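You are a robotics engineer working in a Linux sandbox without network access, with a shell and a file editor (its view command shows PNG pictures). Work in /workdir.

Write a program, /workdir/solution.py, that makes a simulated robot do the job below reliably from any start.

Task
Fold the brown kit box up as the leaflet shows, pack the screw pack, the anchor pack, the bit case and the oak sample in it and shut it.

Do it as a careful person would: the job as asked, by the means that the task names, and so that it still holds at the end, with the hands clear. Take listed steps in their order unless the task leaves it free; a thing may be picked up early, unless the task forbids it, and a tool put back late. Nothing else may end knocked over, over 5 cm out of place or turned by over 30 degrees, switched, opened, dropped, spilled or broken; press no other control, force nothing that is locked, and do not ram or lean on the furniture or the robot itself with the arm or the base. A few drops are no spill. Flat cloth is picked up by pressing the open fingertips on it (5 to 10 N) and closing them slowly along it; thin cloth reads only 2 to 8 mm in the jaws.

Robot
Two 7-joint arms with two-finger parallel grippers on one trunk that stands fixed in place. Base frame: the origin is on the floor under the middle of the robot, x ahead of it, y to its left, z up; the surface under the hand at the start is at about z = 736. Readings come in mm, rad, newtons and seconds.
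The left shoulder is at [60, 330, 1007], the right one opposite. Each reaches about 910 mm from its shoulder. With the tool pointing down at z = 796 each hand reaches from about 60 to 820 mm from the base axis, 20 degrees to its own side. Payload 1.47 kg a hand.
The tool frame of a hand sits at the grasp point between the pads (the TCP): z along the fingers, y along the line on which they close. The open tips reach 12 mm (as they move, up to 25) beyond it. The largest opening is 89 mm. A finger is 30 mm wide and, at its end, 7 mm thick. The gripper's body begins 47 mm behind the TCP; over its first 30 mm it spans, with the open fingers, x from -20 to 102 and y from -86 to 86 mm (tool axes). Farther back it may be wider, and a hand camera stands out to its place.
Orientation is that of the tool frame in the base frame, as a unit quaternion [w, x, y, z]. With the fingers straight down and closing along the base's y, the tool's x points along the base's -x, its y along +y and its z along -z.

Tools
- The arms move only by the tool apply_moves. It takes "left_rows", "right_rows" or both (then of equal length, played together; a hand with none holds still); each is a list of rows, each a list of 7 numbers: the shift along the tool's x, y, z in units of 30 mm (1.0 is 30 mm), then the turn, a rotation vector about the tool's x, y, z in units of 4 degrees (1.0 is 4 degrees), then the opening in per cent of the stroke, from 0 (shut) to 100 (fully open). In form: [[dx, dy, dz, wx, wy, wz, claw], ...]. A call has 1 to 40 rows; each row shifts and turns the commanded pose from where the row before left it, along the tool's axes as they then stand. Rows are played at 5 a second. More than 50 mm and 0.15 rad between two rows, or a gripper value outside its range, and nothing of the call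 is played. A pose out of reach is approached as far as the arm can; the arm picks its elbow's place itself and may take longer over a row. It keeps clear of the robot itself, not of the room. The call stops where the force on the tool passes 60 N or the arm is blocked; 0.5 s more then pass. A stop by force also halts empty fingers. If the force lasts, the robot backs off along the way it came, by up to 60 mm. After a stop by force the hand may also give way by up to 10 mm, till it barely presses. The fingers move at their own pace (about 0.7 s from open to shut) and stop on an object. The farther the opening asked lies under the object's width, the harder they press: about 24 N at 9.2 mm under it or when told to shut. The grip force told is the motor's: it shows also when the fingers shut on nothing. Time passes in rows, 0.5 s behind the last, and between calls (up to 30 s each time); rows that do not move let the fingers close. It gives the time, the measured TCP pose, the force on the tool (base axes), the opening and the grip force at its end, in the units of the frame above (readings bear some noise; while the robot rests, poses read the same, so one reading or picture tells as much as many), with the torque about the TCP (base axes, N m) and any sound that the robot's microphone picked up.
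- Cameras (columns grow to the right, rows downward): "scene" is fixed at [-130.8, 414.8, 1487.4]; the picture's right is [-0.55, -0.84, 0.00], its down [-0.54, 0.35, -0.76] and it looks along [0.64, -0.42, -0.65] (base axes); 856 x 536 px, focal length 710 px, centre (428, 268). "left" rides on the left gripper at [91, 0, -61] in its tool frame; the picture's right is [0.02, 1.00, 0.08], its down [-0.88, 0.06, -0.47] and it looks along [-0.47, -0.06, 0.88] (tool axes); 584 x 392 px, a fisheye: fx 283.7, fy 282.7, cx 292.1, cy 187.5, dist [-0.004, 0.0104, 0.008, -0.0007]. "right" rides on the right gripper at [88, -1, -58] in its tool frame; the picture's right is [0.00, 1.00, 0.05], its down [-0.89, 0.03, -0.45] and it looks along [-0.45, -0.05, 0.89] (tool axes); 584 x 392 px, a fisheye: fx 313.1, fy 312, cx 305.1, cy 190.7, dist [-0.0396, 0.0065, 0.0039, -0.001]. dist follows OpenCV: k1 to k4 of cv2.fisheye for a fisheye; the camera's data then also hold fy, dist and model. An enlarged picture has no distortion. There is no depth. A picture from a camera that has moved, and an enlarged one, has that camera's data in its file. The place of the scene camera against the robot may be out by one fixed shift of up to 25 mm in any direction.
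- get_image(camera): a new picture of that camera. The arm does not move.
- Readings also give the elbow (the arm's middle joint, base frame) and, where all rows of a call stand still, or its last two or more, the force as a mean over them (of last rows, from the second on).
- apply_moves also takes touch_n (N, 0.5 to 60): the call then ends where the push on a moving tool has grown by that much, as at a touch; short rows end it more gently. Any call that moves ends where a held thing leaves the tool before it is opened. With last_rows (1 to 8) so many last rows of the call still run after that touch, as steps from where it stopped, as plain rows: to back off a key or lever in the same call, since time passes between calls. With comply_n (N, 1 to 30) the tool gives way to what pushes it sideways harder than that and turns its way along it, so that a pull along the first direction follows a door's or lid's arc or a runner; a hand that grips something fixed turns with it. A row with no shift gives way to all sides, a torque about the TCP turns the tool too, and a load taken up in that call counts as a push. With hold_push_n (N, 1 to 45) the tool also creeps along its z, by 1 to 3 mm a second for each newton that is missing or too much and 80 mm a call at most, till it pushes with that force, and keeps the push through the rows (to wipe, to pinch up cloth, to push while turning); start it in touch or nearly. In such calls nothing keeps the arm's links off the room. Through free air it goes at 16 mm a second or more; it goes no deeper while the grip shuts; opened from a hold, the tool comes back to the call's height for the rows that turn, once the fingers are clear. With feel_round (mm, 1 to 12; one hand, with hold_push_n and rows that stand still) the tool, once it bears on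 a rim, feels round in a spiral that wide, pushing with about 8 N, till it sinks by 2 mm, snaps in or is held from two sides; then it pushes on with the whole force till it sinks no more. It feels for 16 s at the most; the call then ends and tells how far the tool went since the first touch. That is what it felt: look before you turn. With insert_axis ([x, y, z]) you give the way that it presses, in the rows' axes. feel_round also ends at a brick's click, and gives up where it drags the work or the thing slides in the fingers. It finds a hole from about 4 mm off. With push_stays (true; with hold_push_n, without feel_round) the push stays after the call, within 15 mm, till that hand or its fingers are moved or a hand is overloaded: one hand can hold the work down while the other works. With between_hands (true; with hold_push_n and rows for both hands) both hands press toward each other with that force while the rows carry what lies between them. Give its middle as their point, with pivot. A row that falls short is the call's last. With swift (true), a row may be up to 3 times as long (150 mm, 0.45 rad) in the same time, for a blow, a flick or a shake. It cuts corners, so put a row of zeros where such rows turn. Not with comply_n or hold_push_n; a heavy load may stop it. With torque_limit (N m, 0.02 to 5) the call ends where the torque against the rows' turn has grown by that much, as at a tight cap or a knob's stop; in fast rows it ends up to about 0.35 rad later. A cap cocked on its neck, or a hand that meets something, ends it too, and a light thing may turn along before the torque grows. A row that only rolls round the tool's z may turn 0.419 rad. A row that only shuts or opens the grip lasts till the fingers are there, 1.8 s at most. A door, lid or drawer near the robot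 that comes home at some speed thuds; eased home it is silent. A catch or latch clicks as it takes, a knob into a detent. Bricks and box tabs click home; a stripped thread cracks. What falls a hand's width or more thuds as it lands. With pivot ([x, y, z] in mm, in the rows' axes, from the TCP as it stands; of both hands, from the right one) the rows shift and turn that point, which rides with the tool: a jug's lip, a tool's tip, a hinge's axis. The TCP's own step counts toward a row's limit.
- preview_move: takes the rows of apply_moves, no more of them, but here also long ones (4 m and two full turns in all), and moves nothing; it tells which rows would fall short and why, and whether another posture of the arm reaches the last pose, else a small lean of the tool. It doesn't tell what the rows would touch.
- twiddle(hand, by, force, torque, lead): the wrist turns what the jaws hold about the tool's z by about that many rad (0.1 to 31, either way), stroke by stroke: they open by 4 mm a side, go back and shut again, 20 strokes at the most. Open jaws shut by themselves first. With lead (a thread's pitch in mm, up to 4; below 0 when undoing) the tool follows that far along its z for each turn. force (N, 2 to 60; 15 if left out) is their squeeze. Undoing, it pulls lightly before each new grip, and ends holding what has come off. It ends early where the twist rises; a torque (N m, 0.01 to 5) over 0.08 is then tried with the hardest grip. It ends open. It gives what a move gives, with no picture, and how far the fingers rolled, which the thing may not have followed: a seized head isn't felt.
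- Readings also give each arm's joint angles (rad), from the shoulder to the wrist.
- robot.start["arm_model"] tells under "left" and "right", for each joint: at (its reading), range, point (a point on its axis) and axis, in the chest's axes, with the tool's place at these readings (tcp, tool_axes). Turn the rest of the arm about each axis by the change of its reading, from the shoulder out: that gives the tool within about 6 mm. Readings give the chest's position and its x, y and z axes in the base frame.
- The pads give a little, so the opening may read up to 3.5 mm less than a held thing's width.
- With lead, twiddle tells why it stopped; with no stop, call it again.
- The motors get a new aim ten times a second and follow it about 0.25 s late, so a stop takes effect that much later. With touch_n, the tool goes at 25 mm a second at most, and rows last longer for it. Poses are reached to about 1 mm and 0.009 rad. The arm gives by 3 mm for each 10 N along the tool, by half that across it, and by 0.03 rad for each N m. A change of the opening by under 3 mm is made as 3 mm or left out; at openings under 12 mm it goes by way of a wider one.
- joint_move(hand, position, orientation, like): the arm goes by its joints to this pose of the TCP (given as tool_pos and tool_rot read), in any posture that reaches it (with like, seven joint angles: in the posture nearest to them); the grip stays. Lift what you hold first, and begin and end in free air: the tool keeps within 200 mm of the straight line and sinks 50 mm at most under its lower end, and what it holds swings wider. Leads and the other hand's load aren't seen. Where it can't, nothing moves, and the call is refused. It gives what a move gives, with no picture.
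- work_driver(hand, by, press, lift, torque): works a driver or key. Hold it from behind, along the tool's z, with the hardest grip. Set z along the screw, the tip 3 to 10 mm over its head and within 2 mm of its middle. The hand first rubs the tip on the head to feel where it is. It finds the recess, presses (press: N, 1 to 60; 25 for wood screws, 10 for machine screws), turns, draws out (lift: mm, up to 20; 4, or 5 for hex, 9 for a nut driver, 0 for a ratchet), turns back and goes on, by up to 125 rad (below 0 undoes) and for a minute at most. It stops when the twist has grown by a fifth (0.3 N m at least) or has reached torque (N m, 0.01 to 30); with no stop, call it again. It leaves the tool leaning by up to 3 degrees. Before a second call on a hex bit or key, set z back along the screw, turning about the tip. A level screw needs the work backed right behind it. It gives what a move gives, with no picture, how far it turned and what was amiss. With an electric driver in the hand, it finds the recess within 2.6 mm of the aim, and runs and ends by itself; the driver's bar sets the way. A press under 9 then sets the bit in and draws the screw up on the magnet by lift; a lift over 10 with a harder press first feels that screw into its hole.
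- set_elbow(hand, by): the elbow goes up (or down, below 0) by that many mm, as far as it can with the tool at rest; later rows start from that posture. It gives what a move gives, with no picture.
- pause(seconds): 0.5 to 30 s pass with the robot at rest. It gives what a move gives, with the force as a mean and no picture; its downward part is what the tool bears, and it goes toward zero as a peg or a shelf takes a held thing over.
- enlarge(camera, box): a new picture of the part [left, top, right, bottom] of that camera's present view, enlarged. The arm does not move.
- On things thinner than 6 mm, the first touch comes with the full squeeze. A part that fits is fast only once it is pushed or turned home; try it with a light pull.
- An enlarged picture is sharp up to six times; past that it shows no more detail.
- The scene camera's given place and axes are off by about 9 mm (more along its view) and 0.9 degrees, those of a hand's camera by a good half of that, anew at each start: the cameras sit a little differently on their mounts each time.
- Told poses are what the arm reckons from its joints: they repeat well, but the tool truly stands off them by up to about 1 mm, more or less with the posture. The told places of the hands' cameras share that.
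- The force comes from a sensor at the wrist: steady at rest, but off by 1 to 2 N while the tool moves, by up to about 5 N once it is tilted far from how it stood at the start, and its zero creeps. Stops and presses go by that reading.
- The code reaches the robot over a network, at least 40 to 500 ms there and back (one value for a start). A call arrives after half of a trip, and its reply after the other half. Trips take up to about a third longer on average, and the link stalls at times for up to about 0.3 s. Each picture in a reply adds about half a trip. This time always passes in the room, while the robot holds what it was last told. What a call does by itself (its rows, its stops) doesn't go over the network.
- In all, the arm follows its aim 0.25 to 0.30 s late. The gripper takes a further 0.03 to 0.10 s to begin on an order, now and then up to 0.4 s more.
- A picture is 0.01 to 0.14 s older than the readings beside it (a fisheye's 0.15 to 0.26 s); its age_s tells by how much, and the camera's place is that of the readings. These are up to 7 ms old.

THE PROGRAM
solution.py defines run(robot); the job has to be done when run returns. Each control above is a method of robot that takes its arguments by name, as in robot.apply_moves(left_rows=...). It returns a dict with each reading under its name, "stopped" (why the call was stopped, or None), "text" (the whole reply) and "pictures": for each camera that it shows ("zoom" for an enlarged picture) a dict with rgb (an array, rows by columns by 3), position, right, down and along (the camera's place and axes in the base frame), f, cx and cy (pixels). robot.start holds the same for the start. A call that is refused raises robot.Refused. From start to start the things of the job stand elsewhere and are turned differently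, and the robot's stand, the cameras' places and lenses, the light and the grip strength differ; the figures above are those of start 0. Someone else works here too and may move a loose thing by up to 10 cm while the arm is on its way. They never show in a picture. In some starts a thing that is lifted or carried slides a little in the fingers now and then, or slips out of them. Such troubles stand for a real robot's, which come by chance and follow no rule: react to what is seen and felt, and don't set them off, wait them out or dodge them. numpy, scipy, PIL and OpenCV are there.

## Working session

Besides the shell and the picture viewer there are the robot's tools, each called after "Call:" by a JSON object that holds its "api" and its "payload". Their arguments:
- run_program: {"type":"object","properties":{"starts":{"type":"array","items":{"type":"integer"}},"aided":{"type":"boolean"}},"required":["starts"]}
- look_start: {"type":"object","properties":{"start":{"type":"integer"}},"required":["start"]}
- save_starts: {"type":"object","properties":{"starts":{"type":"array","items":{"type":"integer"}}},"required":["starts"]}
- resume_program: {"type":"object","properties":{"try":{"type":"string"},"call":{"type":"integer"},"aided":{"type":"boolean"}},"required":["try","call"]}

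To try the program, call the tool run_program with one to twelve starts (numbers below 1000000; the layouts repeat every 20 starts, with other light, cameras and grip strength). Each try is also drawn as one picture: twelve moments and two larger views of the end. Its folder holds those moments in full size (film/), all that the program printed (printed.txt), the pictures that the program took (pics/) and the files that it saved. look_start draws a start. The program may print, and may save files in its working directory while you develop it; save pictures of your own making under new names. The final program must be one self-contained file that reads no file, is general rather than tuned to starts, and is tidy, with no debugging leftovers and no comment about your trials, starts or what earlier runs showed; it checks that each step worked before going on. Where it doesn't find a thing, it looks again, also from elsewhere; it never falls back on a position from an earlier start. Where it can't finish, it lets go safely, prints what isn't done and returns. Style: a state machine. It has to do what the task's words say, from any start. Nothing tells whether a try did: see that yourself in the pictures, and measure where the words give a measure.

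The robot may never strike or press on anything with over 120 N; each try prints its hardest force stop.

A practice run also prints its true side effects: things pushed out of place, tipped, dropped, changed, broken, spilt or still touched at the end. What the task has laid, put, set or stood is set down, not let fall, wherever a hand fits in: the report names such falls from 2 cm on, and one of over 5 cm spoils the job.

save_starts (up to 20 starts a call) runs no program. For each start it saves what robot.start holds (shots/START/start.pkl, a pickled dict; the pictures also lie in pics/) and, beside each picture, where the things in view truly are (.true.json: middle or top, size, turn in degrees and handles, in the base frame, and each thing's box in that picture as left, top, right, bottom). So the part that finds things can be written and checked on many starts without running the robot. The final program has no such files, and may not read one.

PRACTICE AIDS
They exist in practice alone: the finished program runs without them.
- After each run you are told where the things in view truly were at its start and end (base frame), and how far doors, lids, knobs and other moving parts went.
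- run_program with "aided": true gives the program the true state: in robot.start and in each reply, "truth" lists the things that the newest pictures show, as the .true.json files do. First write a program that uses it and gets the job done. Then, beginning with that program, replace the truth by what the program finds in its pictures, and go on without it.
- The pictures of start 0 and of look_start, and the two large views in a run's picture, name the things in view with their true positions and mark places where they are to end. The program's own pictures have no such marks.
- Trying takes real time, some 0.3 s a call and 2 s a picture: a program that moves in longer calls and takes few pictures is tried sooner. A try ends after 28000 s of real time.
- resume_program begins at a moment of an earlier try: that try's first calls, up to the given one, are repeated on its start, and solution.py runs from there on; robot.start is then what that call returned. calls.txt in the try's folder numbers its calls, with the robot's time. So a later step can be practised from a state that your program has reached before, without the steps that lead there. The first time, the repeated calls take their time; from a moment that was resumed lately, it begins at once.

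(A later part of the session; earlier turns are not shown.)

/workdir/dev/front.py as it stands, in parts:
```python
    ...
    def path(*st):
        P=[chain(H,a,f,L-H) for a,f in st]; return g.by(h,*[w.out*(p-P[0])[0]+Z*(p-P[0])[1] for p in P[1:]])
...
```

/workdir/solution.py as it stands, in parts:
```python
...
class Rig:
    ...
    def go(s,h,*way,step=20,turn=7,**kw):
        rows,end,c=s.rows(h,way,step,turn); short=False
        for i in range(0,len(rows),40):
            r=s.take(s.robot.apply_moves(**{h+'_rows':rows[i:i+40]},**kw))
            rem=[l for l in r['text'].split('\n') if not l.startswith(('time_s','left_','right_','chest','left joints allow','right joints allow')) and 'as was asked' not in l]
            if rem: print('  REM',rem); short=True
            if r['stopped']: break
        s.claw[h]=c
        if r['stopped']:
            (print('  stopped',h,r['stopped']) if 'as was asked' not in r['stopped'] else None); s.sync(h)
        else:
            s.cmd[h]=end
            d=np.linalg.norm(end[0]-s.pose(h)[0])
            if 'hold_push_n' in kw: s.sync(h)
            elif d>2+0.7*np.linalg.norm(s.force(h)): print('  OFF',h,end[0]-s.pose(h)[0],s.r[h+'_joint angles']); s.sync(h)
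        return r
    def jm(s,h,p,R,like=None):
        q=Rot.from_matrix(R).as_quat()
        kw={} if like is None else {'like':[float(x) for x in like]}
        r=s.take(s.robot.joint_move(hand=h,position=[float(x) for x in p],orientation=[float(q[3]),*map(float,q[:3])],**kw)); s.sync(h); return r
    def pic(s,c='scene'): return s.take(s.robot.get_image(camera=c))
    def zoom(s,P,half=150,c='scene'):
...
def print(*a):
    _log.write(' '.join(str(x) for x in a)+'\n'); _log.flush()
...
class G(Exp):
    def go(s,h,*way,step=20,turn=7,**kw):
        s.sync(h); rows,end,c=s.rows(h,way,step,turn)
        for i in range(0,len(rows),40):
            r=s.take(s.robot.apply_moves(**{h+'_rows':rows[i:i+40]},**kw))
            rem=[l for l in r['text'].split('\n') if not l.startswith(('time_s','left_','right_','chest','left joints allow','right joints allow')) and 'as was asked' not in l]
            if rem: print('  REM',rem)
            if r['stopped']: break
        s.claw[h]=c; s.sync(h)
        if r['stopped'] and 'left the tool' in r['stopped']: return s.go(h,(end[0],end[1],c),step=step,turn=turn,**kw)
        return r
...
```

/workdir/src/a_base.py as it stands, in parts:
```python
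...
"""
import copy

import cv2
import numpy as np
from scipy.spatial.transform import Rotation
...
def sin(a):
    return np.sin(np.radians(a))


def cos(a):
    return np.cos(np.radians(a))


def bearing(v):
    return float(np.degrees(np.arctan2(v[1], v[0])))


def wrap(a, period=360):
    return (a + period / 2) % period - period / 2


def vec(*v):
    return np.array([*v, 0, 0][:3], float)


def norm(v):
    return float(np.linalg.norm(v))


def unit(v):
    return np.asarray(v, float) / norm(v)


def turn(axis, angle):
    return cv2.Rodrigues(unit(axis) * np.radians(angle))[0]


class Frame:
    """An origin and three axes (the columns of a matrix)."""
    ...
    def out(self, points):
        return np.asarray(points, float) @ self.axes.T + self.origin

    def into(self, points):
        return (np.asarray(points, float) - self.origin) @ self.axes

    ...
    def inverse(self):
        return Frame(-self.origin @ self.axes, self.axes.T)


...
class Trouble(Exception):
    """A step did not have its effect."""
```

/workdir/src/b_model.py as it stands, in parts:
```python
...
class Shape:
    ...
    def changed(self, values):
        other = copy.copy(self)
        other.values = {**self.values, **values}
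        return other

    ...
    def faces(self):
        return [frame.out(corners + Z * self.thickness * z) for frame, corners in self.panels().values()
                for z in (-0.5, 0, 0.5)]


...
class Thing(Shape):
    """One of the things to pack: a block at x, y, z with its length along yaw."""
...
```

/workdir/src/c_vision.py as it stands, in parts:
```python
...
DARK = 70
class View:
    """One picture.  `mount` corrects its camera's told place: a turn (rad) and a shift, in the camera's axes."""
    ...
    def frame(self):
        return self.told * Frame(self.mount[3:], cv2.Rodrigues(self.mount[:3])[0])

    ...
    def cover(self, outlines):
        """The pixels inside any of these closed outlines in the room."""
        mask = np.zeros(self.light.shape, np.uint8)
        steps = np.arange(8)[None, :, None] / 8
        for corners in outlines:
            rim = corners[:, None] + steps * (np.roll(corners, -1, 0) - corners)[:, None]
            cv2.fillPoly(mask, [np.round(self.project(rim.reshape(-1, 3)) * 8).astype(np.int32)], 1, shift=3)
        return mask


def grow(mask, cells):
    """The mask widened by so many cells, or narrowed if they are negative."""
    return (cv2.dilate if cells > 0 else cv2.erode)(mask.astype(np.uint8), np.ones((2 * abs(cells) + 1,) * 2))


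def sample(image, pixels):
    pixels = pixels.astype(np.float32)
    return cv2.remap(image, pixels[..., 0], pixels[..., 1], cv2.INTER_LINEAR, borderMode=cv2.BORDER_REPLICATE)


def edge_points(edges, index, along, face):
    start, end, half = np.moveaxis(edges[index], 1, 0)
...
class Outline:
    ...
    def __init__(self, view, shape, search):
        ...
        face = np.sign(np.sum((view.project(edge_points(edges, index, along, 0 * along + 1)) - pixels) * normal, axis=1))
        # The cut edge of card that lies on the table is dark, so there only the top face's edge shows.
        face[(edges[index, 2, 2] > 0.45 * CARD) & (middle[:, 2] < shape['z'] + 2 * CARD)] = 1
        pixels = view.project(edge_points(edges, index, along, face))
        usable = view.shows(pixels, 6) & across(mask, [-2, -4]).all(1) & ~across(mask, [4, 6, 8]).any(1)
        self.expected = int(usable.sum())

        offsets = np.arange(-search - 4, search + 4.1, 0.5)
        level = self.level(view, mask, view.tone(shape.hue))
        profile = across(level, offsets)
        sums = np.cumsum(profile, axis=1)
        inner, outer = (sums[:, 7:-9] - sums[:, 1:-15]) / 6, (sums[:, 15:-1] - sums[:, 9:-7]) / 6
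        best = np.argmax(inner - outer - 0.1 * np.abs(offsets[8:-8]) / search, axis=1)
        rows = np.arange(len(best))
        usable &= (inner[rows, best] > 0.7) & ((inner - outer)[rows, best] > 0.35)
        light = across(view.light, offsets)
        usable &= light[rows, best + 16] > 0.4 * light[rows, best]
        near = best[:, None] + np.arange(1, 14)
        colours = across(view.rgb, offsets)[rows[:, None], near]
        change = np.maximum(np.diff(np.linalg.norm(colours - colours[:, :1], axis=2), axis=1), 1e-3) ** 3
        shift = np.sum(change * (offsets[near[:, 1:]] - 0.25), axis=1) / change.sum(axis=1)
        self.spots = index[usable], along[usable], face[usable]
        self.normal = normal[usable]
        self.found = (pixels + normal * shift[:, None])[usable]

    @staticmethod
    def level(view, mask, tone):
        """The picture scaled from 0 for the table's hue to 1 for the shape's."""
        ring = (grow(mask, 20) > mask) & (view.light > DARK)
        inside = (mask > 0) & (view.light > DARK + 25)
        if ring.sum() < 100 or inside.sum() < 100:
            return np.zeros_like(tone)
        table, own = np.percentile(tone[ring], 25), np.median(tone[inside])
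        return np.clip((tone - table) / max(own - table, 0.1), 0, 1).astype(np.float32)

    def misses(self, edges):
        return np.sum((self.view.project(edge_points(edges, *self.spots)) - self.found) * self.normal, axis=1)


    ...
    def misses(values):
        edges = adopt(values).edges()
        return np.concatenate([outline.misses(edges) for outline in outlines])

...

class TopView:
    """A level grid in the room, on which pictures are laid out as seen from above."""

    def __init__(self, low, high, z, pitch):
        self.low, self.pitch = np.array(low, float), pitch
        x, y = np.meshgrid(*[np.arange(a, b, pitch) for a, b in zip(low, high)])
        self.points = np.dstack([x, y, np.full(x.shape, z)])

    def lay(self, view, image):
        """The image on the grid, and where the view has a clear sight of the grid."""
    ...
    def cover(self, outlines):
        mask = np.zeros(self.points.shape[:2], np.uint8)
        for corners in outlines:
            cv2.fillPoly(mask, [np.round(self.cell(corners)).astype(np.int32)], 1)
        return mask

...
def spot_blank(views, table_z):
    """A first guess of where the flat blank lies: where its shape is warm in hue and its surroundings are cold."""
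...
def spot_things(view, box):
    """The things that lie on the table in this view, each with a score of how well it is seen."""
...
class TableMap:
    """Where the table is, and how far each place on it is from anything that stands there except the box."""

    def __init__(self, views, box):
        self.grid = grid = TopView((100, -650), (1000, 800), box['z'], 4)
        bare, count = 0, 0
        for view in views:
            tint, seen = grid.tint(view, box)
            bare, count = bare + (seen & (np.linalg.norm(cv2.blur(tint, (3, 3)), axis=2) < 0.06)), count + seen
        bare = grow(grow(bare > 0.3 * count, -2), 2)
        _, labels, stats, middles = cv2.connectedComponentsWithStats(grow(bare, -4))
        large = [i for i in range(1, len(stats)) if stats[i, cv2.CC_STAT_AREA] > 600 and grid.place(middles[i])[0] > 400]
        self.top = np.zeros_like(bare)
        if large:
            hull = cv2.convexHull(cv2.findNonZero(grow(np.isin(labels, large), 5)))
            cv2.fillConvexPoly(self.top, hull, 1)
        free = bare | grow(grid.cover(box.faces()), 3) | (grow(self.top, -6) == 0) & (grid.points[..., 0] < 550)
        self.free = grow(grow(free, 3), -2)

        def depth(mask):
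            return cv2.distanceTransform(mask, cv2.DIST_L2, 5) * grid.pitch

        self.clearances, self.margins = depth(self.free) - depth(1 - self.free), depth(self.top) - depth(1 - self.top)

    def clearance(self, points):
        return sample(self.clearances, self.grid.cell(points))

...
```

```bash
cd /workdir && python3 - <<'E'
s=open('src/a_base.py').read().replace("import copy\n","import copy\nimport re\nfrom collections import Counter, namedtuple\n"); open('src/a_base.py','w').write(s)
s=open('src/c_vision.py').read()
i=s.index('    @staticmethod\n    def level'); j=s.index('    def misses(self, edges)')
s=s[:i]+s[j:]
s=s.replace('self.level(view, mask, view.tone(shape.hue))','view.level(shape)')
s=s.replace('''        return mask


def grow''','''        return mask

    def level(self, shape):
        """The picture scaled from 0 for the table's hue to 1 for the shape's."""
        mask, tone = self.cover(shape.faces()), self.tone(shape.hue)
        ring = (grow(mask, 20) > mask) & (self.light > DARK)
        inside = (mask > 0) & (self.light > DARK + 25)
        if ring.sum() < 100 or inside.sum() < 100:
            return np.zeros_like(tone)
        table, own = np.percentile(tone[ring], 25), np.median(tone[inside])
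        return np.clip((tone - table) / max(own - table, 0.1), 0, 1).astype(np.float32)


def grow''')
s=s.replace('''class TopView:''','''def overlap_with(views, shape):
    """A function that tells how well a shape like this one covers what has its hue in the views."""
    gains = [(view.level(shape) - 0.6) * (view.light > DARK) for view in views]
    return lambda other: sum(float(gain[view.cover(other.faces()) > 0].sum()) for view, gain in zip(views, gains))


def climb(shape, views, steps):
    """Change the named values, in ever smaller steps, for as long as the shape covers more of its hue."""
    overlap = overlap_with(views, shape)
    best = overlap(shape)
    for scale in (1, 1, 1, 1, 0.5, 0.5, 0.25, 0.25):
        for name, step in steps.items():
            for other in [shape.changed({name: shape[name] + way * step * scale}) for way in SIDES]:
                score = overlap(other)
                if score > best + 10:
                    shape, best = other, score
    return shape


class TopView:''')
open('src/c_vision.py','w').write(s)
E
cat > src/d_robot.py <<'E'
# ---------------------------------------------------------------- moving

STROKE = 0.888
WRIST_TO_TCP, WRIST_OFFSET, ARM_LENGTH = 247, 76, 649

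Goal = namedtuple('Goal', 'frame claw', defaults=(None, None))


def tip_length(opening):
    """How far the fingertips reach beyond the TCP at this opening."""
    return 25.3 - 0.00266 * (opening - 19) ** 2


def pointing(camera, lean=(0, 0)):
    """Tool axes: fingers down, the camera on the given side, the wrist leaning along `lean` by its length."""
    side, lean = unit(vec(*camera)), vec(*lean)
    axes = np.column_stack([side, np.cross(side, Z), -Z])
    return turn(np.cross(Z, lean), norm(lean)) @ axes if norm(lean) > 1e-6 else axes


def tool_at(tip, axes, claw=0, pad=None):
    """The goal with the point between the fingertips at `tip`, or else the end of the pad on the side `pad`."""
    origin = vec(*tip) - axes[:, 2] * tip_length(claw * STROKE)
    if pad is not None:
        origin -= axes[:, 1] * np.sign(axes[:, 1] @ pad) * claw * STROKE / 2
    return Goal(Frame(origin, axes), claw)


class Link:
    """The robot's controls, its newest readings and the cameras' mounts."""

    def __init__(self, robot):
        self.robot = robot
        self.readings = dict(robot.start)
        self.mounts = {camera: np.zeros(6) for camera in ('left', 'right', 'scene')}
        self.clicks = 0

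    def call(self, control, **arguments):
        try:
            reply = getattr(self.robot, control)(**arguments)
        except self.robot.Refused as refusal:
            raise Trouble(f'the robot refused a move ({refusal})')
        self.readings.update(reply)
        self.clicks += sum(line.count('click') for line in reply['text'].split('\n') if line.startswith('heard'))
        return reply

    def look(self, camera):
        return View(camera, self.call('get_image', camera=camera)['pictures'][camera], self.mounts[camera])

    def move(self, paths, step=20, swing=7, wait=0, **options):
        """Take each hand through its goals, in step with the other.  Tells whether a touch ended the move."""
        rows, stages = {hand: [] for hand in paths}, []
        now = {hand: Goal(hand.pose, hand.claw) for hand in paths}
        for stage, goals in enumerate(zip(*paths.values())):
            goals = {hand: Goal(goal.frame or now[hand].frame, now[hand].claw if goal.claw is None else goal.claw)
                     for hand, goal in zip(paths, goals)}
            changes = {hand: now[hand].frame.inverse() * goals[hand].frame for hand in paths}
            turns = {hand: Rotation.from_matrix(changes[hand].axes).as_rotvec() for hand in paths}
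            count = int(max(max(norm(changes[hand].origin) / step, np.degrees(norm(turns[hand])) / swing)
                            for hand in paths)) + 1
            for hand in paths:
                for i in range(count):
                    shift = changes[hand].origin @ cv2.Rodrigues(turns[hand] * i / count)[0] / count
                    claw = np.interp(i + 1, (0, count), (now[hand].claw, goals[hand].claw))
                    rows[hand].append([*shift / 30, *np.degrees(turns[hand]) / count / 4, np.clip(claw, 0, 100)])
            stages += [stage] * count
            now = goals
        for hand in paths:
            rows[hand] = np.array(rows[hand] + [[0] * 6 + [now[hand].claw]] * wait, float).tolist()

        for first in range(0, len(stages) + wait, 40):
            reply = self.call('apply_moves', **{f'{hand.name}_rows': rows[hand][first:first + 40] for hand in paths}, **options)
            stop, row = reply['stopped'], re.search(r'stopped in row (\d+)', reply['text'])
            last = min(first + (int(row[1]) if stop and row else 40), len(stages) + wait) - 1
            for hand in paths:
                hand.claw = rows[hand][last][6]
            if stop and 'left the tool' in stop:
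                stage = stages[last] if last < len(stages) else -1
                return self.move({hand: goals[stage:] for hand, goals in paths.items()}, step, swing, wait, **options)
            if stop and 'as was asked' in stop:
                return True
            if stop:
                raise Trouble(f'a move was stopped ({stop})')
        for hand in paths:
            miss = norm(hand.pose.origin - now[hand].frame.origin)
            if 'hold_push_n' not in options and miss > 16 + 0.5 * norm(hand.force):
                raise Trouble(f'the {hand.name} hand fell {miss:.0f} mm short')
        return False


class Hand:
    """One arm.  Its goals and directions are given in the frame that `site` returns."""

    def __init__(self, link, name, site):
        self.link, self.name, self.site = link, name, site
        self.side = 1 if name == 'left' else -1
        self.shoulder = vec(60, 330 * self.side, 1007)
        self.claw = float(np.clip(self.width / STROKE, 0, 100))

    @property
    def pose(self):
        w, *xyz = self.link.readings[f'{self.name}_tool_rot']
        return Frame(self.link.readings[f'{self.name}_tool_pos'], Rotation.from_quat([*xyz, w]).as_matrix())

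    @property
    def here(self):
        return self.site().inverse() * self.pose

    @property
    def width(self):
        return self.link.readings[f'{self.name}_gripper_width']

    @property
    def force(self):
        return np.asarray(self.link.readings[f'{self.name}_force']) @ self.site().axes

    def tip(self, pad=None):
        return self.here.origin - tool_at((0, 0, 0), self.here.axes, self.width / STROKE, pad).frame.origin

    def shifted(self, *shifts):
        return [Goal(Frame(self.here.origin + vec(*shift), self.here.axes)) for shift in shifts]

    def placed(self, goals):
        return [Goal(goal.frame and self.site() * goal.frame, goal.claw) for goal in goals]

    def move(self, *goals, **options):
        return self.link.move({self: self.placed(goals)}, **options)

    def jaws(self, claw):
        self.move(Goal(claw=claw))

    def touch(self, depth, step=3, force=3):
        """Go down by `depth` at most; tells whether something was met."""
        return self.move(*self.shifted(-Z * depth), step=step, touch_n=force)

    def push(self, direction, force, *goals, **options):
        self.move(*goals, hold_push_n=force, insert_axis=(direction @ self.here.axes).tolist(), **options)

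    def jump(self, pose):
        """Go to a pose in the room by the joints, ending with the elbow up."""
        heading = bearing(pose.origin - pose.axes[:, 2] * WRIST_TO_TCP - self.shoulder)
        *xyz, w = Rotation.from_matrix(pose.axes).as_quat().tolist()
        posture = [np.radians(heading), 0.2, 0, 1.5, 0, 1.2, np.radians(wrap(heading - bearing(pose.axes[:, 0])))]
        self.link.call('joint_move', hand=self.name, position=pose.origin.tolist(), orientation=[w, *xyz],
                       like=[float(angle) for angle in posture])

    def reach_left(self, tcp, fingers):
        """How much farther the arm could stretch with the TCP at these places and the fingers along these ways."""
        arm = tcp - fingers * WRIST_TO_TCP - self.shoulder
        along = np.sum(arm * fingers, axis=-1)
        across = np.linalg.norm(np.cross(arm, fingers), axis=-1)
        return ARM_LENGTH - np.hypot(across - WRIST_OFFSET, along)


# What a step asks of the box's place: (hand, goal) to be reached, (x, y, radius) to be clear, (x, y, radius) of table.
Needs = namedtuple('Needs', 'reach clear table', defaults=((), (), ()))


def choose_place(box, table, needs):
    """The box, slid to the nearest place on the table that meets the needs."""
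    straight = 180 * round(box['yaw'] / 180)
    yaws = [box['yaw'], *np.arange(straight - 15, straight + 16, 3)]
    now = np.array([box['x'], box['y'], box['yaw']])
    places = np.array([(box['x'] + x, box['y'] + y, yaw)
                       for x in range(-200, 121, 10) for y in range(-150, 151, 15) for yaw in yaws])

    def carried(points, places):
        points, c, s = np.asarray(points, float), cos(places[:, 2:]), sin(places[:, 2:])
        return np.dstack([places[:, :1] + c * points[:, 0] - s * points[:, 1],
                          places[:, 1:2] + s * points[:, 0] + c * points[:, 1], 0 * c + points[:, 2]])

    def lack(amounts):
        return np.maximum(amounts, 0).max(axis=1) ** 2

    edges = box.edges()
    rim = box.frame.into(np.vstack([edges[:, 0] + t * (edges[:, 1] - edges[:, 0]) for t in np.arange(0, 1, 0.2)]))
    rim = np.unique(np.round(rim[rim[:, 2] < 25] / 5), axis=0) * 5
    travel = np.hypot(*(places[:, :2] - now[:2]).T) + 3 * np.abs(places[:, 2] - now[2])
    cost = (travel > 0) + travel / 100 + ((places[:, 2] - straight) / 7) ** 2 + ((places[:, 1] + 60 * cos(straight)) / 120) ** 2
    for share in (0.35, 0.7, 1):
        cost += lack(10 * share - table.clearance(carried(rim, now + share * (places - now)))) / 20
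    floor = [(s * box['w'] / 2, e * box['d'] / 2, -15) for s in SIDES for e in SIDES]
    for discs, room in ((needs.clear, table.clearance), ([*needs.table, *floor], table.margin)):
        if discs:
            cost += lack(np.array(discs)[:, 2] - room(carried(discs, places))) / 25
    for hand, goal in needs.reach:
        tcp, tips = (carried([goal.frame.out(Z * z)], places) for z in (0, 1))
        cost += lack(25 - hand.reach_left(tcp + Z * box['z'], tips - tcp)) / 25
    return box.changed(dict(zip(('x', 'y', 'yaw'), places[np.argmin(cost)])))


E
python3 - <<'E'
s=open('/workdir/src/c_vision.py').read()
s=s.replace("def __init__(self, views, box):\n        self.grid","def __init__(self, views, box, things):\n        self.grid")
s=s.replace("self.free = grow(grow(free, 3), -2)","self.free = grow(grow(free, 3), -2) & (1 - grid.cover([thing.faces()[0] for thing in things]))")
open('/workdir/src/c_vision.py','w').write(s)
E
cat > src/e_job.py <<'E'
# ---------------------------------------------------------------- the job

EARS = [('ear', s, e) for e in SIDES for s in SIDES]
PLACE_DOUBT = {'x': 15, 'y': 15, 'yaw': 5}


class Wall:
    """A wall that is raised about its crease by the pad of a hand's outer finger."""

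    def __init__(self, hand, away, distance, camera):
        self.hand, self.away, self.distance, self.camera = hand, away, distance, camera

    def pad(self, out, up, lean=6, claw=100):
        tip = self.away * (self.distance + out) + Z * up
        return tool_at(tip, pointing(self.camera, self.away * lean), claw, self.away)

    def behind(self, point, angle, lean=8):
        """The pad against the outer face of a panel that passes through this point at this angle."""
        return self.pad(point[0] + CARD / 2 * sin(angle), point[1] + CARD / 2 * (1 - cos(angle)), lean)

    def on(self, angle, radius, lean=8):
        return self.behind(polar(angle, radius), angle, lean)

    def follow(self, points):
        """Goals that take the pad, from where it is, along the path of these points."""
        return self.hand.shifted(*[self.away * out + Z * up for out, up in np.subtract(points[1:], points[0])])

    def pad_distance(self):
        return self.hand.tip(self.away) @ self.away - self.distance

    def pry(self, path):
        """Push on the edge of the flat wall and lift it by friction, so that it springs back to just off the table."""
        hand, edge = self.hand, path[0][0]
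        hand.move(self.pad(edge + 6, 80), self.pad(edge + 6, 7), step=40)
        for force in (11, 13, 15, 17):
            hand.touch(hand.tip(self.away)[2] + 4, step=2)
            free = hand.force
            hand.push(-self.away, force, *hand.shifted(-3 * self.away - Z / 2, -6 * self.away - Z), wait=6)
            edge = self.pad_distance()
            hand.move(*self.follow(path), wait=5)
            lifted = norm(hand.force - free) > 2
            hand.move(self.pad(edge + 16, path[-1][1]), self.pad(edge + 16, 8), self.pad(edge + 7, 4), step=25)
            if lifted:
                return
        raise Trouble('the edge of the card did not lift')


def polar(angle, radius):
    return radius * np.array([cos(angle), sin(angle)])


class Bench:
    """What is known of the table and what lies on it, and the means of looking at the box and holding it."""

    def __init__(self, robot):
        self.link = Link(robot)
        self.box = self.table = self.holder = None
        self.hands = [Hand(self.link, name, self.site) for name in ('left', 'right')]
        self.front_hand, self.back_hand = self.hands
        self.far = -X
        self.things = {}

    def site(self):
        return self.box.frame if self.box else Frame()

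    def end(self, hand):
        """The way from the box's middle to this hand's own end of it."""
        return -Y if hand is self.front_hand else Y

    def together(self, paths, **options):
        self.link.move({hand: hand.placed(goals) for hand, goals in paths.items()}, **options)

    def note(self, values):
        self.box = self.box.changed(values)

    def look_with_both(self, x, y, spread, z, camera, lean):
        """Pictures from both hands, which stand mirrored about y; the arguments are the left hand's, in the room."""
        goals = {hand: [tool_at((x, y + hand.side * spread, z), pointing(*np.multiply((camera, lean), (1, hand.side))))]
                 for hand in self.hands}
        self.link.move(goals, step=40, swing=8, wait=3)
        return [self.link.look(hand.name) for hand in self.hands]

    def note_things(self, views):
        sightings = sorted((found for view in views for found in spot_things(view, self.box)), key=lambda found: found[0])
        self.things.update({thing.name: thing for _, thing in sightings})

    def lookout(self, hand, x=0, height=150):
        end = self.end(hand)
        return tool_at(self.far * x + end * 125 + Z * height, pointing(end, end * 8))

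    def locate(self, hand, *folds):
        """Look at the box with this hand, and update its place and the angles of the named folds."""
        views, guess = [], self.box
        standing = [name for name in (('side', 1), ('side', -1), *EARS) if 5 < guess[name] and guess['inner'] < 45]
        doubts = {**PLACE_DOUBT, **{name: 6 for name in (*standing, *folds)}}
        for x, height in ((0, 150), (-70, 200), (40, 170)):
            hand.move(self.lookout(hand, x, height), step=40, swing=8, wait=2)
            views.append(self.link.look(hand.name))
            guess = climb(guess, views, {'x': 24, 'y': 24, 'yaw': 6, **{name: 20 for name in folds}})
            box, share, spread = fit(guess, views, doubts, (10, 6, 4, 3))
            if share > 0.45 and max(spread['x'], spread['y']) < 1:
                self.box = box
                return views
        raise Trouble('the box was not seen as expected')

    def hold(self, hand, needs):
        """Press the floor down with this hand's open fingers, having dragged it to where the needs are met."""
        other = self.back_hand if hand is self.front_hand else self.front_hand
        end = self.end(hand)
        spot, lean, claw = (40, 25, 80) if hand is self.front_hand else (self.box['d'] / 2 - 32, 33, 60)
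        if self.holder is not hand:
            self.let_go()
            hand.move(*[tool_at(end * spot + Z * z, pointing(end, end * lean), claw) for z in (80, 18)], step=40)
            if not hand.touch(25, step=4):
                raise Trouble('the floor of the box was not felt')
        place = choose_place(self.box, self.table, needs)
        moved = place.values != self.box.values
        if moved:
            hand.push(-Z, 10, wait=5)
            grip, self.box = hand.here, place
            hand.push(-Z, 10, Goal(grip), step=12, swing=3)
        if moved or self.holder is not hand:
            hand.push(-Z, 30, wait=6, push_stays=True)
            self.holder = hand
            self.locate(other)

    def let_go(self):
        if self.holder:
            self.holder.move(*self.holder.shifted(Z * 30, Z * 100), self.lookout(self.holder), step=35)
        self.holder = None


class Job(Bench):
    """The states of the job.  Each returns when its result is confirmed, or raises Trouble."""

    def survey(self):
        table_z, self.box = 740, None
        for hand in self.hands:
            hand.jump(tool_at((450, 50 + hand.side * 230, table_z + 270), pointing((0, hand.side))).frame)
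        views = self.look_with_both(450, 50, 230, table_z + 270, (0, 1), (0, 0))
        views += self.look_with_both(510, 50, 220, table_z + 220, (1, 0), (-22, 0))
        mounts = [self.link.mounts[hand.name] for hand in self.hands]
        doubts = {**PLACE_DOUBT, 'z': 15, 'w': 15, 'd': 15, 'h': 5}
        box = fit(spot_blank(views, table_z), views, doubts, (16, 16, 10, 6, 4), mounts)[0]
        x, y, z = box.frame.out(Y * 60)
        views += self.look_with_both(min(x, 560), y, 150, z + 130, (0, 1), (0, 10))
        box, share, _ = fit(box, views, doubts, (8, 5, 3, 3), mounts)
        if share < 0.45:
            raise Trouble('the flat box was not found')
        self.box = box
        self.far = X * np.sign(cos(box['yaw']))
        self.front_hand, self.back_hand = self.hands[::-int(self.far[0])]

        hand = self.front_hand
        hand.move(*[tool_at((0, -40, z), pointing(-Y)) for z in (60, 14)], step=30)
        if not hand.touch(22, step=2):
            raise Trouble('the flat box was not felt')
        felt = box.changed({'z': box['z'] + hand.tip()[2] - CARD})
        hand.move(*hand.shifted(Z * 40))
        self.box = fit(felt, views, {**doubts, 'z': 0.2}, (4, 3, 3), mounts)[0]
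        self.note_things(views)
        self.table = TableMap(views, self.box, self.things.values())

    def fold_side(self, away):
        w, _, h = self.box.size
        hand, name = self.back_hand, ('side', int(away[0]))
        wall = Wall(hand, away, w / 2, Y)
        wall.pad = lambda *a, pad=wall.pad, **k: (lambda g: Goal(Frame(Y * 35) * g.frame, g.claw))(pad(*a, **k))
        edge = away[0] * (w / 2 + h)
        self.hold(self.front_hand, Needs([(hand, wall.pad(h + 16, 80))], [(edge, y, 50) for y in (10, 60)],
                                         [(edge + away[0] * 10, 35, 25)]))
        if self.box[name] < 10:
            wall.pry([polar(a, h) for a in (0, 4, 9, 15, 21, 28, 35, 41)])
            hand.push(-away, 6, wait=7)
            wall.distance += wall.pad_distance() - (h - 3)
            hand.push(-away, 6, *wall.follow([polar(a, h) for a in (14, 20, 27, 34, 41, 49, 57, 65)]), step=10)
        else:
            hand.move(wall.pad(h + 10, 80), wall.pad(h + 10, 5), wall.pad(h - 8, 5), step=30)
            hand.move(*[wall.on(a, h - 10) for a in (20, 40, 60)], step=10)
        hand.move(wall.on(80, h - 10), *[wall.on(a, h - 12) for a in (95, 110, 122, 132)], step=12)
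        hand.move(wall.on(134, h - 12), wait=25)
        hand.move(wall.on(110, h - 10), wall.on(80, h - 10), wall.pad(35, h - 5), wall.pad(35, 80))
        self.note({name: 78})
        self.locate(hand, name)
        if self.box[name] < 60:
            raise Trouble('a side wall did not stay up')

    def fold_far_side(self):
        self.fold_side(self.far)

    def fold_near_side(self):
        self.fold_side(-self.far)

    def fold_ears(self, hand, holder, angle, wait, rest):
        w, d, _ = self.box.size
        end = self.end(hand)

        def behind(s, a, radius=36, z=15):
            along, normal = end * cos(a) - s * X * sin(a), end * sin(a) + s * X * cos(a)
            crease = s * X * (w / 2 + 1) + end * (d / 2 - 3)
            tip = crease + radius * along + normal * (CARD / 2 + np.abs(normal) @ (5, 14, 0)) + Z * (z + 7 * max(0, sin(a)))
            return tool_at(tip, pointing(end, 10 * (X * normal[0] + end)))

        self.hold(holder, Needs([(hand, behind(s, -40, 40, 75)) for s in SIDES] + self.front_needs().reach,
                                [(self.far[0] * (w / 2 + 40), end[1] * (d / 2 + 35), 45)]
                                + (self.front_needs().clear if hand is self.front_hand else [])))
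        ears = [('ear', s, int(end[1])) for s in SIDES]
        for s, ear in zip(SIDES, ears):
            if self.box[ear] < rest - 25:
                hand.move(behind(s, -40, 40, 75), behind(s, -40, 40), step=40)
                hand.move(*[behind(s, a) for a in (*range(-20, 60, 20), *range(60, angle, 15), angle)], step=15, wait=wait)
                hand.move(*[behind(s, a) for a in (110, 85, 60)], behind(s, 60, z=80))
                self.note({ear: rest})
        self.locate(hand, *ears)
        if min(self.box[ear] for ear in ears) < rest - 25:
            raise Trouble('an ear did not stay folded in')

    def fold_back_ears(self):
        self.fold_ears(self.back_hand, self.front_hand, 162, 15, 88)

    def fold_front_ears(self):
        self.fold_ears(self.front_hand, self.back_hand, 115, 0, 60)

    def front_wall(self):
        return Wall(self.front_hand, -Y, self.box['d'] / 2, self.far)

    def front_needs(self):
        _, d, h = self.box.size
        return Needs([(self.front_hand, self.front_wall().pad(0, 80, -14))], [(0, -d / 2 - 2 * h - 15, 40)])

    def crease_inner_wall(self):
        """Fold the inner wall over the flat front wall once, so that it later rolls without bending that wall."""
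        self.hold(self.back_hand, self.front_needs())
        hand, wall, h = self.front_hand, self.front_wall(), self.box['h']

        def edge(*angles):
            return [polar(a, h) + polar(a + fold, h + 3) for a, fold in angles]

        def behind(a, fold):
            return wall.behind(polar(a, h) + polar(a + fold, h - 11.5), a + fold, 6)

        wall.pry(edge((0, 0), (0.5, 1), (2, 3), (4, 6), (7, 10), (11, 15), (15, 20), (19, 25), (22, 30), (24, 35)))
        free = hand.force
        hand.push(Y, 6, *hand.shifted(-2 * Z), wait=7)
        hand.move(*wall.follow(edge((4, 4), (7, 10), (11, 17), (14, 25), (16, 35), (17, 45), (17, 57), (17, 70))))
        hand.move(behind(3, 88), step=8)
        hand.move(behind(8, 105), behind(18, 115), behind(27, 120), step=10, wait=8)
        resisted = norm(hand.force - free) > 2
        hand.move(behind(18, 100), behind(10, 70), wall.pad(h + 45, 40), step=15)
        if not resisted:
            raise Trouble('the inner wall did not fold')
        self.note({'front': 10, 'top': 57})

    def roll_front_wall(self):
        self.hold(self.back_hand, self.front_needs())
        hand, wall, h = self.front_hand, self.front_wall(), self.box['h']

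        def fork(a, fold, below=12, beyond=h - 14.5):
            """One pad on the front wall's outer face, `below` its top, and the other on the inner wall, `beyond` it."""
            outer = polar(a, h - below) + polar(a - 90, CARD / 2)
            inner = polar(a, h) + polar(a + min(fold, 90), 6) + polar(a + fold, beyond - 6) + polar(a + fold - 90, CARD / 2)
            span = (inner - outer) * (-1, 1)
            return wall.pad(outer[0], outer[1] + CARD / 2, bearing(span), norm(span) / STROKE)

        hand.move(wall.pad(h + 45, 20, 20), wall.pad(h + 10, 3, 40), step=15)
        hand.move(wall.pad(h - 3, 3, 40), wall.pad(h - 9, 6, 40), wall.on(20, h - 10, 40), step=5)
        hand.move(*[wall.on(a, h - 12.5, lean) for a, lean in ((35, 40), (50, 45), (65, 52), (80, 56))], step=10)
        for a, fold in ((80, 62), (80, 75), (80, 85), (80, 92), (80, 97), (70, 102), (80, 97), (86, 92), (90, 88), (90, 97)):
            hand.move(fork(a, fold), step=6, swing=4)
        for fold, below in ((110, 13), (125, 19), (140, 25), (150, 30), (160, 32)):
            hand.move(fork(90, fold, below * (h - 11.5) / 38, h - 11.5), step=6, swing=4)
        for lean, claw in ((-6, 32), (-14, 38), (-14, 33), (-10, 24), (-6, 18), (-2, 12), (1, 11)):
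            hand.move(wall.pad(CARD / 2 + sin(max(0, -lean)) * (h - 12), 14, lean, claw), step=6, swing=4)
        rolled = hand.width < 13
        hand.jaws(40)
        hand.move(*hand.shifted(Z * 70))
        if not rolled:
            raise Trouble('the inner wall did not roll down')
        self.note({name: 90 for name in ('front', 'top', 'inner', *[n for s in SIDES for n in (('side', s), ('ear', s, -1))])})

    def lock_tabs(self):
        _, d, h = self.box.size
        hand = self.front_hand
        hand.move(*[tool_at((0, WALL_TOP - d / 2, h + z), pointing(self.far)) for z in (35, 12)])
        if not hand.touch(20):
            raise Trouble('the top of the front wall was not felt')
        hand.push(-Z, 22, wait=6)
        hand.move(*hand.shifted(Z * 45))
        if self.link.clicks < 2:
            raise Trouble('the tabs did not click into their slots')

E
cat > src/z_run.py <<'E'
    def withdraw(self):
        """Open both hands and lift them clear."""
        for hand in self.hands:
            hand.move(*hand.shifted(Z * max(0, 130 - hand.tip()[2])), step=25)
        self.holder = None


STATES = [
    (Job.survey, 'finding the box'),
    (Job.fold_far_side, 'folding the far side wall'),
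    (Job.fold_near_side, 'folding the near side wall'),
    (Job.fold_back_ears, 'folding the back ears'),
    (Job.fold_front_ears, 'folding the front ears'),
    (Job.crease_inner_wall, 'creasing the inner wall'),
    (Job.roll_front_wall, 'rolling the front wall'),
    (Job.lock_tabs, 'locking the tabs'),
]
ATTEMPTS = 3


def run(robot):
    job, state, failures = Job(robot), 0, Counter()
    while state < len(STATES):
        try:
            STATES[state][0](job)
            state += 1
        except Trouble as trouble:
            failures[state] += 1
            job.withdraw()
            if failures[state] == ATTEMPTS:
                print(f'Stopped, because {trouble}. Not done: {", ".join(words for _, words in STATES[state:])}.')
                return
E
cat > dev/hook.py <<'E'


# ======== DEV HOOK
import sys as _sys, pickle as _pickle, base64 as _b64, zlib as _zlib, traceback as _tb
np.set_printoptions(precision=1, suppress=True, linewidth=250)
_log = open('log.txt', 'w'); _T = {}; _S = dict(n=0, ang={}, job=None)
def LOG(*a): _log.write(re.sub(r'\[ ','[',re.sub(' +', ' ', ' '.join(str(x) for x in a))) + '\n'); _log.flush()
def _short(n): return n if n == 'lid' else ''.join(w[0] for w in n.split())
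def _err():
    job, b = _S['job'], _T.get('box')
    if not (job and job.box and b): return ''
    return f"E{job.box.frame.into([*b['centre'][:2], b['foot_top_z'][0]]).round().astype(int)}{wrap(b['yaw'] - job.box['yaw']):.0f}" + (f" t{b['tilt']}" if b['tilt'] else '')
_call = Link.call
def _logged(self, control, **kw):
    try: r = _call(self, control, **kw)
    finally: _S['n'] += 1
    for t in r.get('truth') or []: _T[t['name'].replace('brown kit box', '').strip() or 'box'] = t
    ang = {_short(n): round(t['now']) for n, t in _T.items() if 'now' in t}
    ch = ' '.join(f'{n}={a}' for n, a in sorted(ang.items()) if abs(a - _S['ang'].get(n, 0)) > 1)
    _S['ang'].update({n: a for n, a in ang.items() if abs(a - _S['ang'].get(n, 0)) > 1})
    f = _sys._getframe(1); who = []
    while f:
        if f.f_code.co_name not in ('move', 'push', 'touch', 'jaws', 'together', '<listcomp>', 'look'): who.append(f'{f.f_code.co_name}:{f.f_lineno - f.f_code.co_firstlineno}')
        f = f.f_back
    job = _S['job']; txt = ''
    for h in job.hands:
        if h.name + '_rows' in kw: txt += f" {'F' if h is job.front_hand else 'B'} {h.tip()} f{h.force.round().astype(int)} w{h.width:.0f}"
    rem = [l for l in r['text'].split('\n') if not l.startswith(('time_s', 'left_', 'right_', 'chest', 'left joints', 'right joints')) and 'as was asked' not in l] if control == 'apply_moves' else []
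    th = ''
    for n in THINGS:
        if n in _T and job.box:
            t = _T[n]; key = (*t['centre'], t['yaw'], t['tilt'])
            if np.abs(np.subtract(key, _S.get(n, key))).max() > 2: th += f" {n[:3]}{job.box.frame.into(t['centre']).round().astype(int)}{wrap(t['yaw'] - job.box['yaw'], 180):.0f}/{t['tilt']}"; _S[n] = key
            _S.setdefault(n, key)
    LOG(_S['n'], who[0], txt or control, ch, _err(), th, ('REM ' + ' '.join(rem)[:150].replace('; the commanded pose is now the measured one', '')) if rem else '')
    return r
Link.call = _logged
_fit = fit
def fit(shape, views, doubts, searches, mounts=()):
    o = _fit(shape, views, doubts, searches, mounts)
    if isinstance(shape, Box):
        LOG(f'  fit share {o[1]:.2f} sp {max(o[2]["x"], o[2]["y"]):.2f} at', np.array([o[0][k] for k in ('x', 'y', 'yaw')]), ' '.join(f"{k if isinstance(k, str) else k[0][0] + ''.join('+-'[i < 0] for i in k[1:])}={o[0][k]:.0f}" for k in doubts if k not in ('x', 'y', 'yaw')))
        _pickle.dump((shape.values, o[0].values, doubts, [(v.camera, v.lens, v.mount) for v in views], _T), open(f'fit{_S["n"]:03d}.pkl', 'wb'))
    return o
def _save(job, i):
    d = {k: v for k, v in job.__dict__.items() if k not in ('link', 'hands', 'front_hand', 'back_hand', 'holder', 'box', 'table', 'things')}
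    t = job.table and {k: v.astype(np.float16) for k, v in job.table.__dict__.items() if k != 'grid'}
    _pickle.dump((d, job.box and job.box.values, t, {n: x.values for n, x in job.things.items()}, job.link.mounts, job.link.clicks, job.front_hand.name, job.holder and job.holder.name, [h.claw for h in job.hands], _S['n']), open(f'state_{i}.pkl', 'wb'))
def _load(job, blob):
    d, box, t, things, mounts, job.link.clicks, front, holder, claws, _S['n'] = _pickle.loads(_zlib.decompress(_b64.b64decode(blob)))
    job.__dict__.update(d); job.box = Box(box); job.link.mounts = mounts; job.things = {n: Thing(n, v) for n, v in things.items()}
    job.table = TableMap.__new__(TableMap); job.table.__dict__.update({k: v.astype(np.float32) for k, v in t.items()}, grid=TopView((100, -650), (1000, 800), box['z'], 4))
    H = {h.name: h for h in job.hands}; job.front_hand = H[front]; job.back_hand = [h for h in job.hands if h.name != front][0]; job.holder = H.get(holder)
    for h, c in zip(job.hands, claws): h.claw = c
class _Halt(Exception): pass
_Job_init = Job.__init__
def _init(self, robot):
    if 'left_tool_pos' not in robot.start: robot.start.update(robot.pause(seconds=0.5))
    _Job_init(self, robot); _S['job'] = self
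    if _OPT.get('blob'): _load(self, _OPT['blob'])
Job.__init__ = _init
def _wrap(fn):
    def state(job):
        name = fn.__name__
        if _OPT.get('first') and not _S.get('began') and name != _OPT['first']: return
        _S['began'] = True
        _save(job, name); LOG(f'== {name} call {_S["n"]} t {job.link.readings["time_s"]:.0f}', _err(), ' '.join(f'{n}={a}' for n, a in sorted(_S['ang'].items())))
        if name == _OPT.get('stop'): raise _Halt
        try: return fn(job)
        except Trouble as t:
            LOG('!! TROUBLE', name, t)
            if not _OPT.get('retry'):
                for c in ('left', 'right'): job.link.look(c)
                raise _Halt
            raise
    state.__name__ = fn.__name__
    return state
STATES = [(_wrap(s[0]), *s[1:]) for s in STATES]
_run = run
def run(robot):
    try: _run(robot)
    except _Halt: pass
    except Exception: LOG('!! CRASH', _tb.format_exc())
    if _S['job']: _save(_S['job'], 'end'); LOG(f'== END call {_S["n"]} t {_S["job"].link.readings["time_s"]:.0f}', _err(), ' '.join(f'{n}={a}' for n, a in sorted(_S['ang'].items())))
E
cat > dev/b <<'E'
#!/usr/bin/env python3
"""dev/b [final] [retry] [stop=state] [from=RUNDIR:state[:first]]"""
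import sys,glob,base64,zlib,pickle,os
os.chdir('/workdir'); src=''.join(open(f).read() for f in sorted(glob.glob('src/*.py'))); o={}
for a in sys.argv[1:]:
    k,_,v=a.partition('='); o[k]=v or True
if 'from' in o:
    d,st,*fi=o['from'].split(':'); d=glob.glob(f'runs/{d}')[0]; raw=open(f'{d}/state_{st}.pkl','rb').read()
    o['first']=fi[0] if fi else st; o['blob']=base64.b64encode(zlib.compress(raw)).decode(); print('resume',d,'call',pickle.loads(raw)[-1])
if 'final' not in o: src+=f'\n_OPT={o!r}\n'+open('dev/hook.py').read()
open('solution.py','w').write(src); compile(src,'s','exec')
E
cat > dev/s <<'E'
#!/bin/bash
# dev/s [run number] [grep pattern]: summary of every start of a run
cd /workdir; n=${1:-$(ls runs | tail -1 | cut -c1-3)}; [ "$n" = . ] && n=$(ls runs | tail -1 | cut -c1-3)
for d in runs/${n}_*; do echo "# $d"; grep -E "${2:-^!!|^== END|Error|File }" $d/log.txt | cut -c1-${3:-220}; done; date
E
chmod +x dev/b dev/s; dev/b
```

```text
(no output)
```

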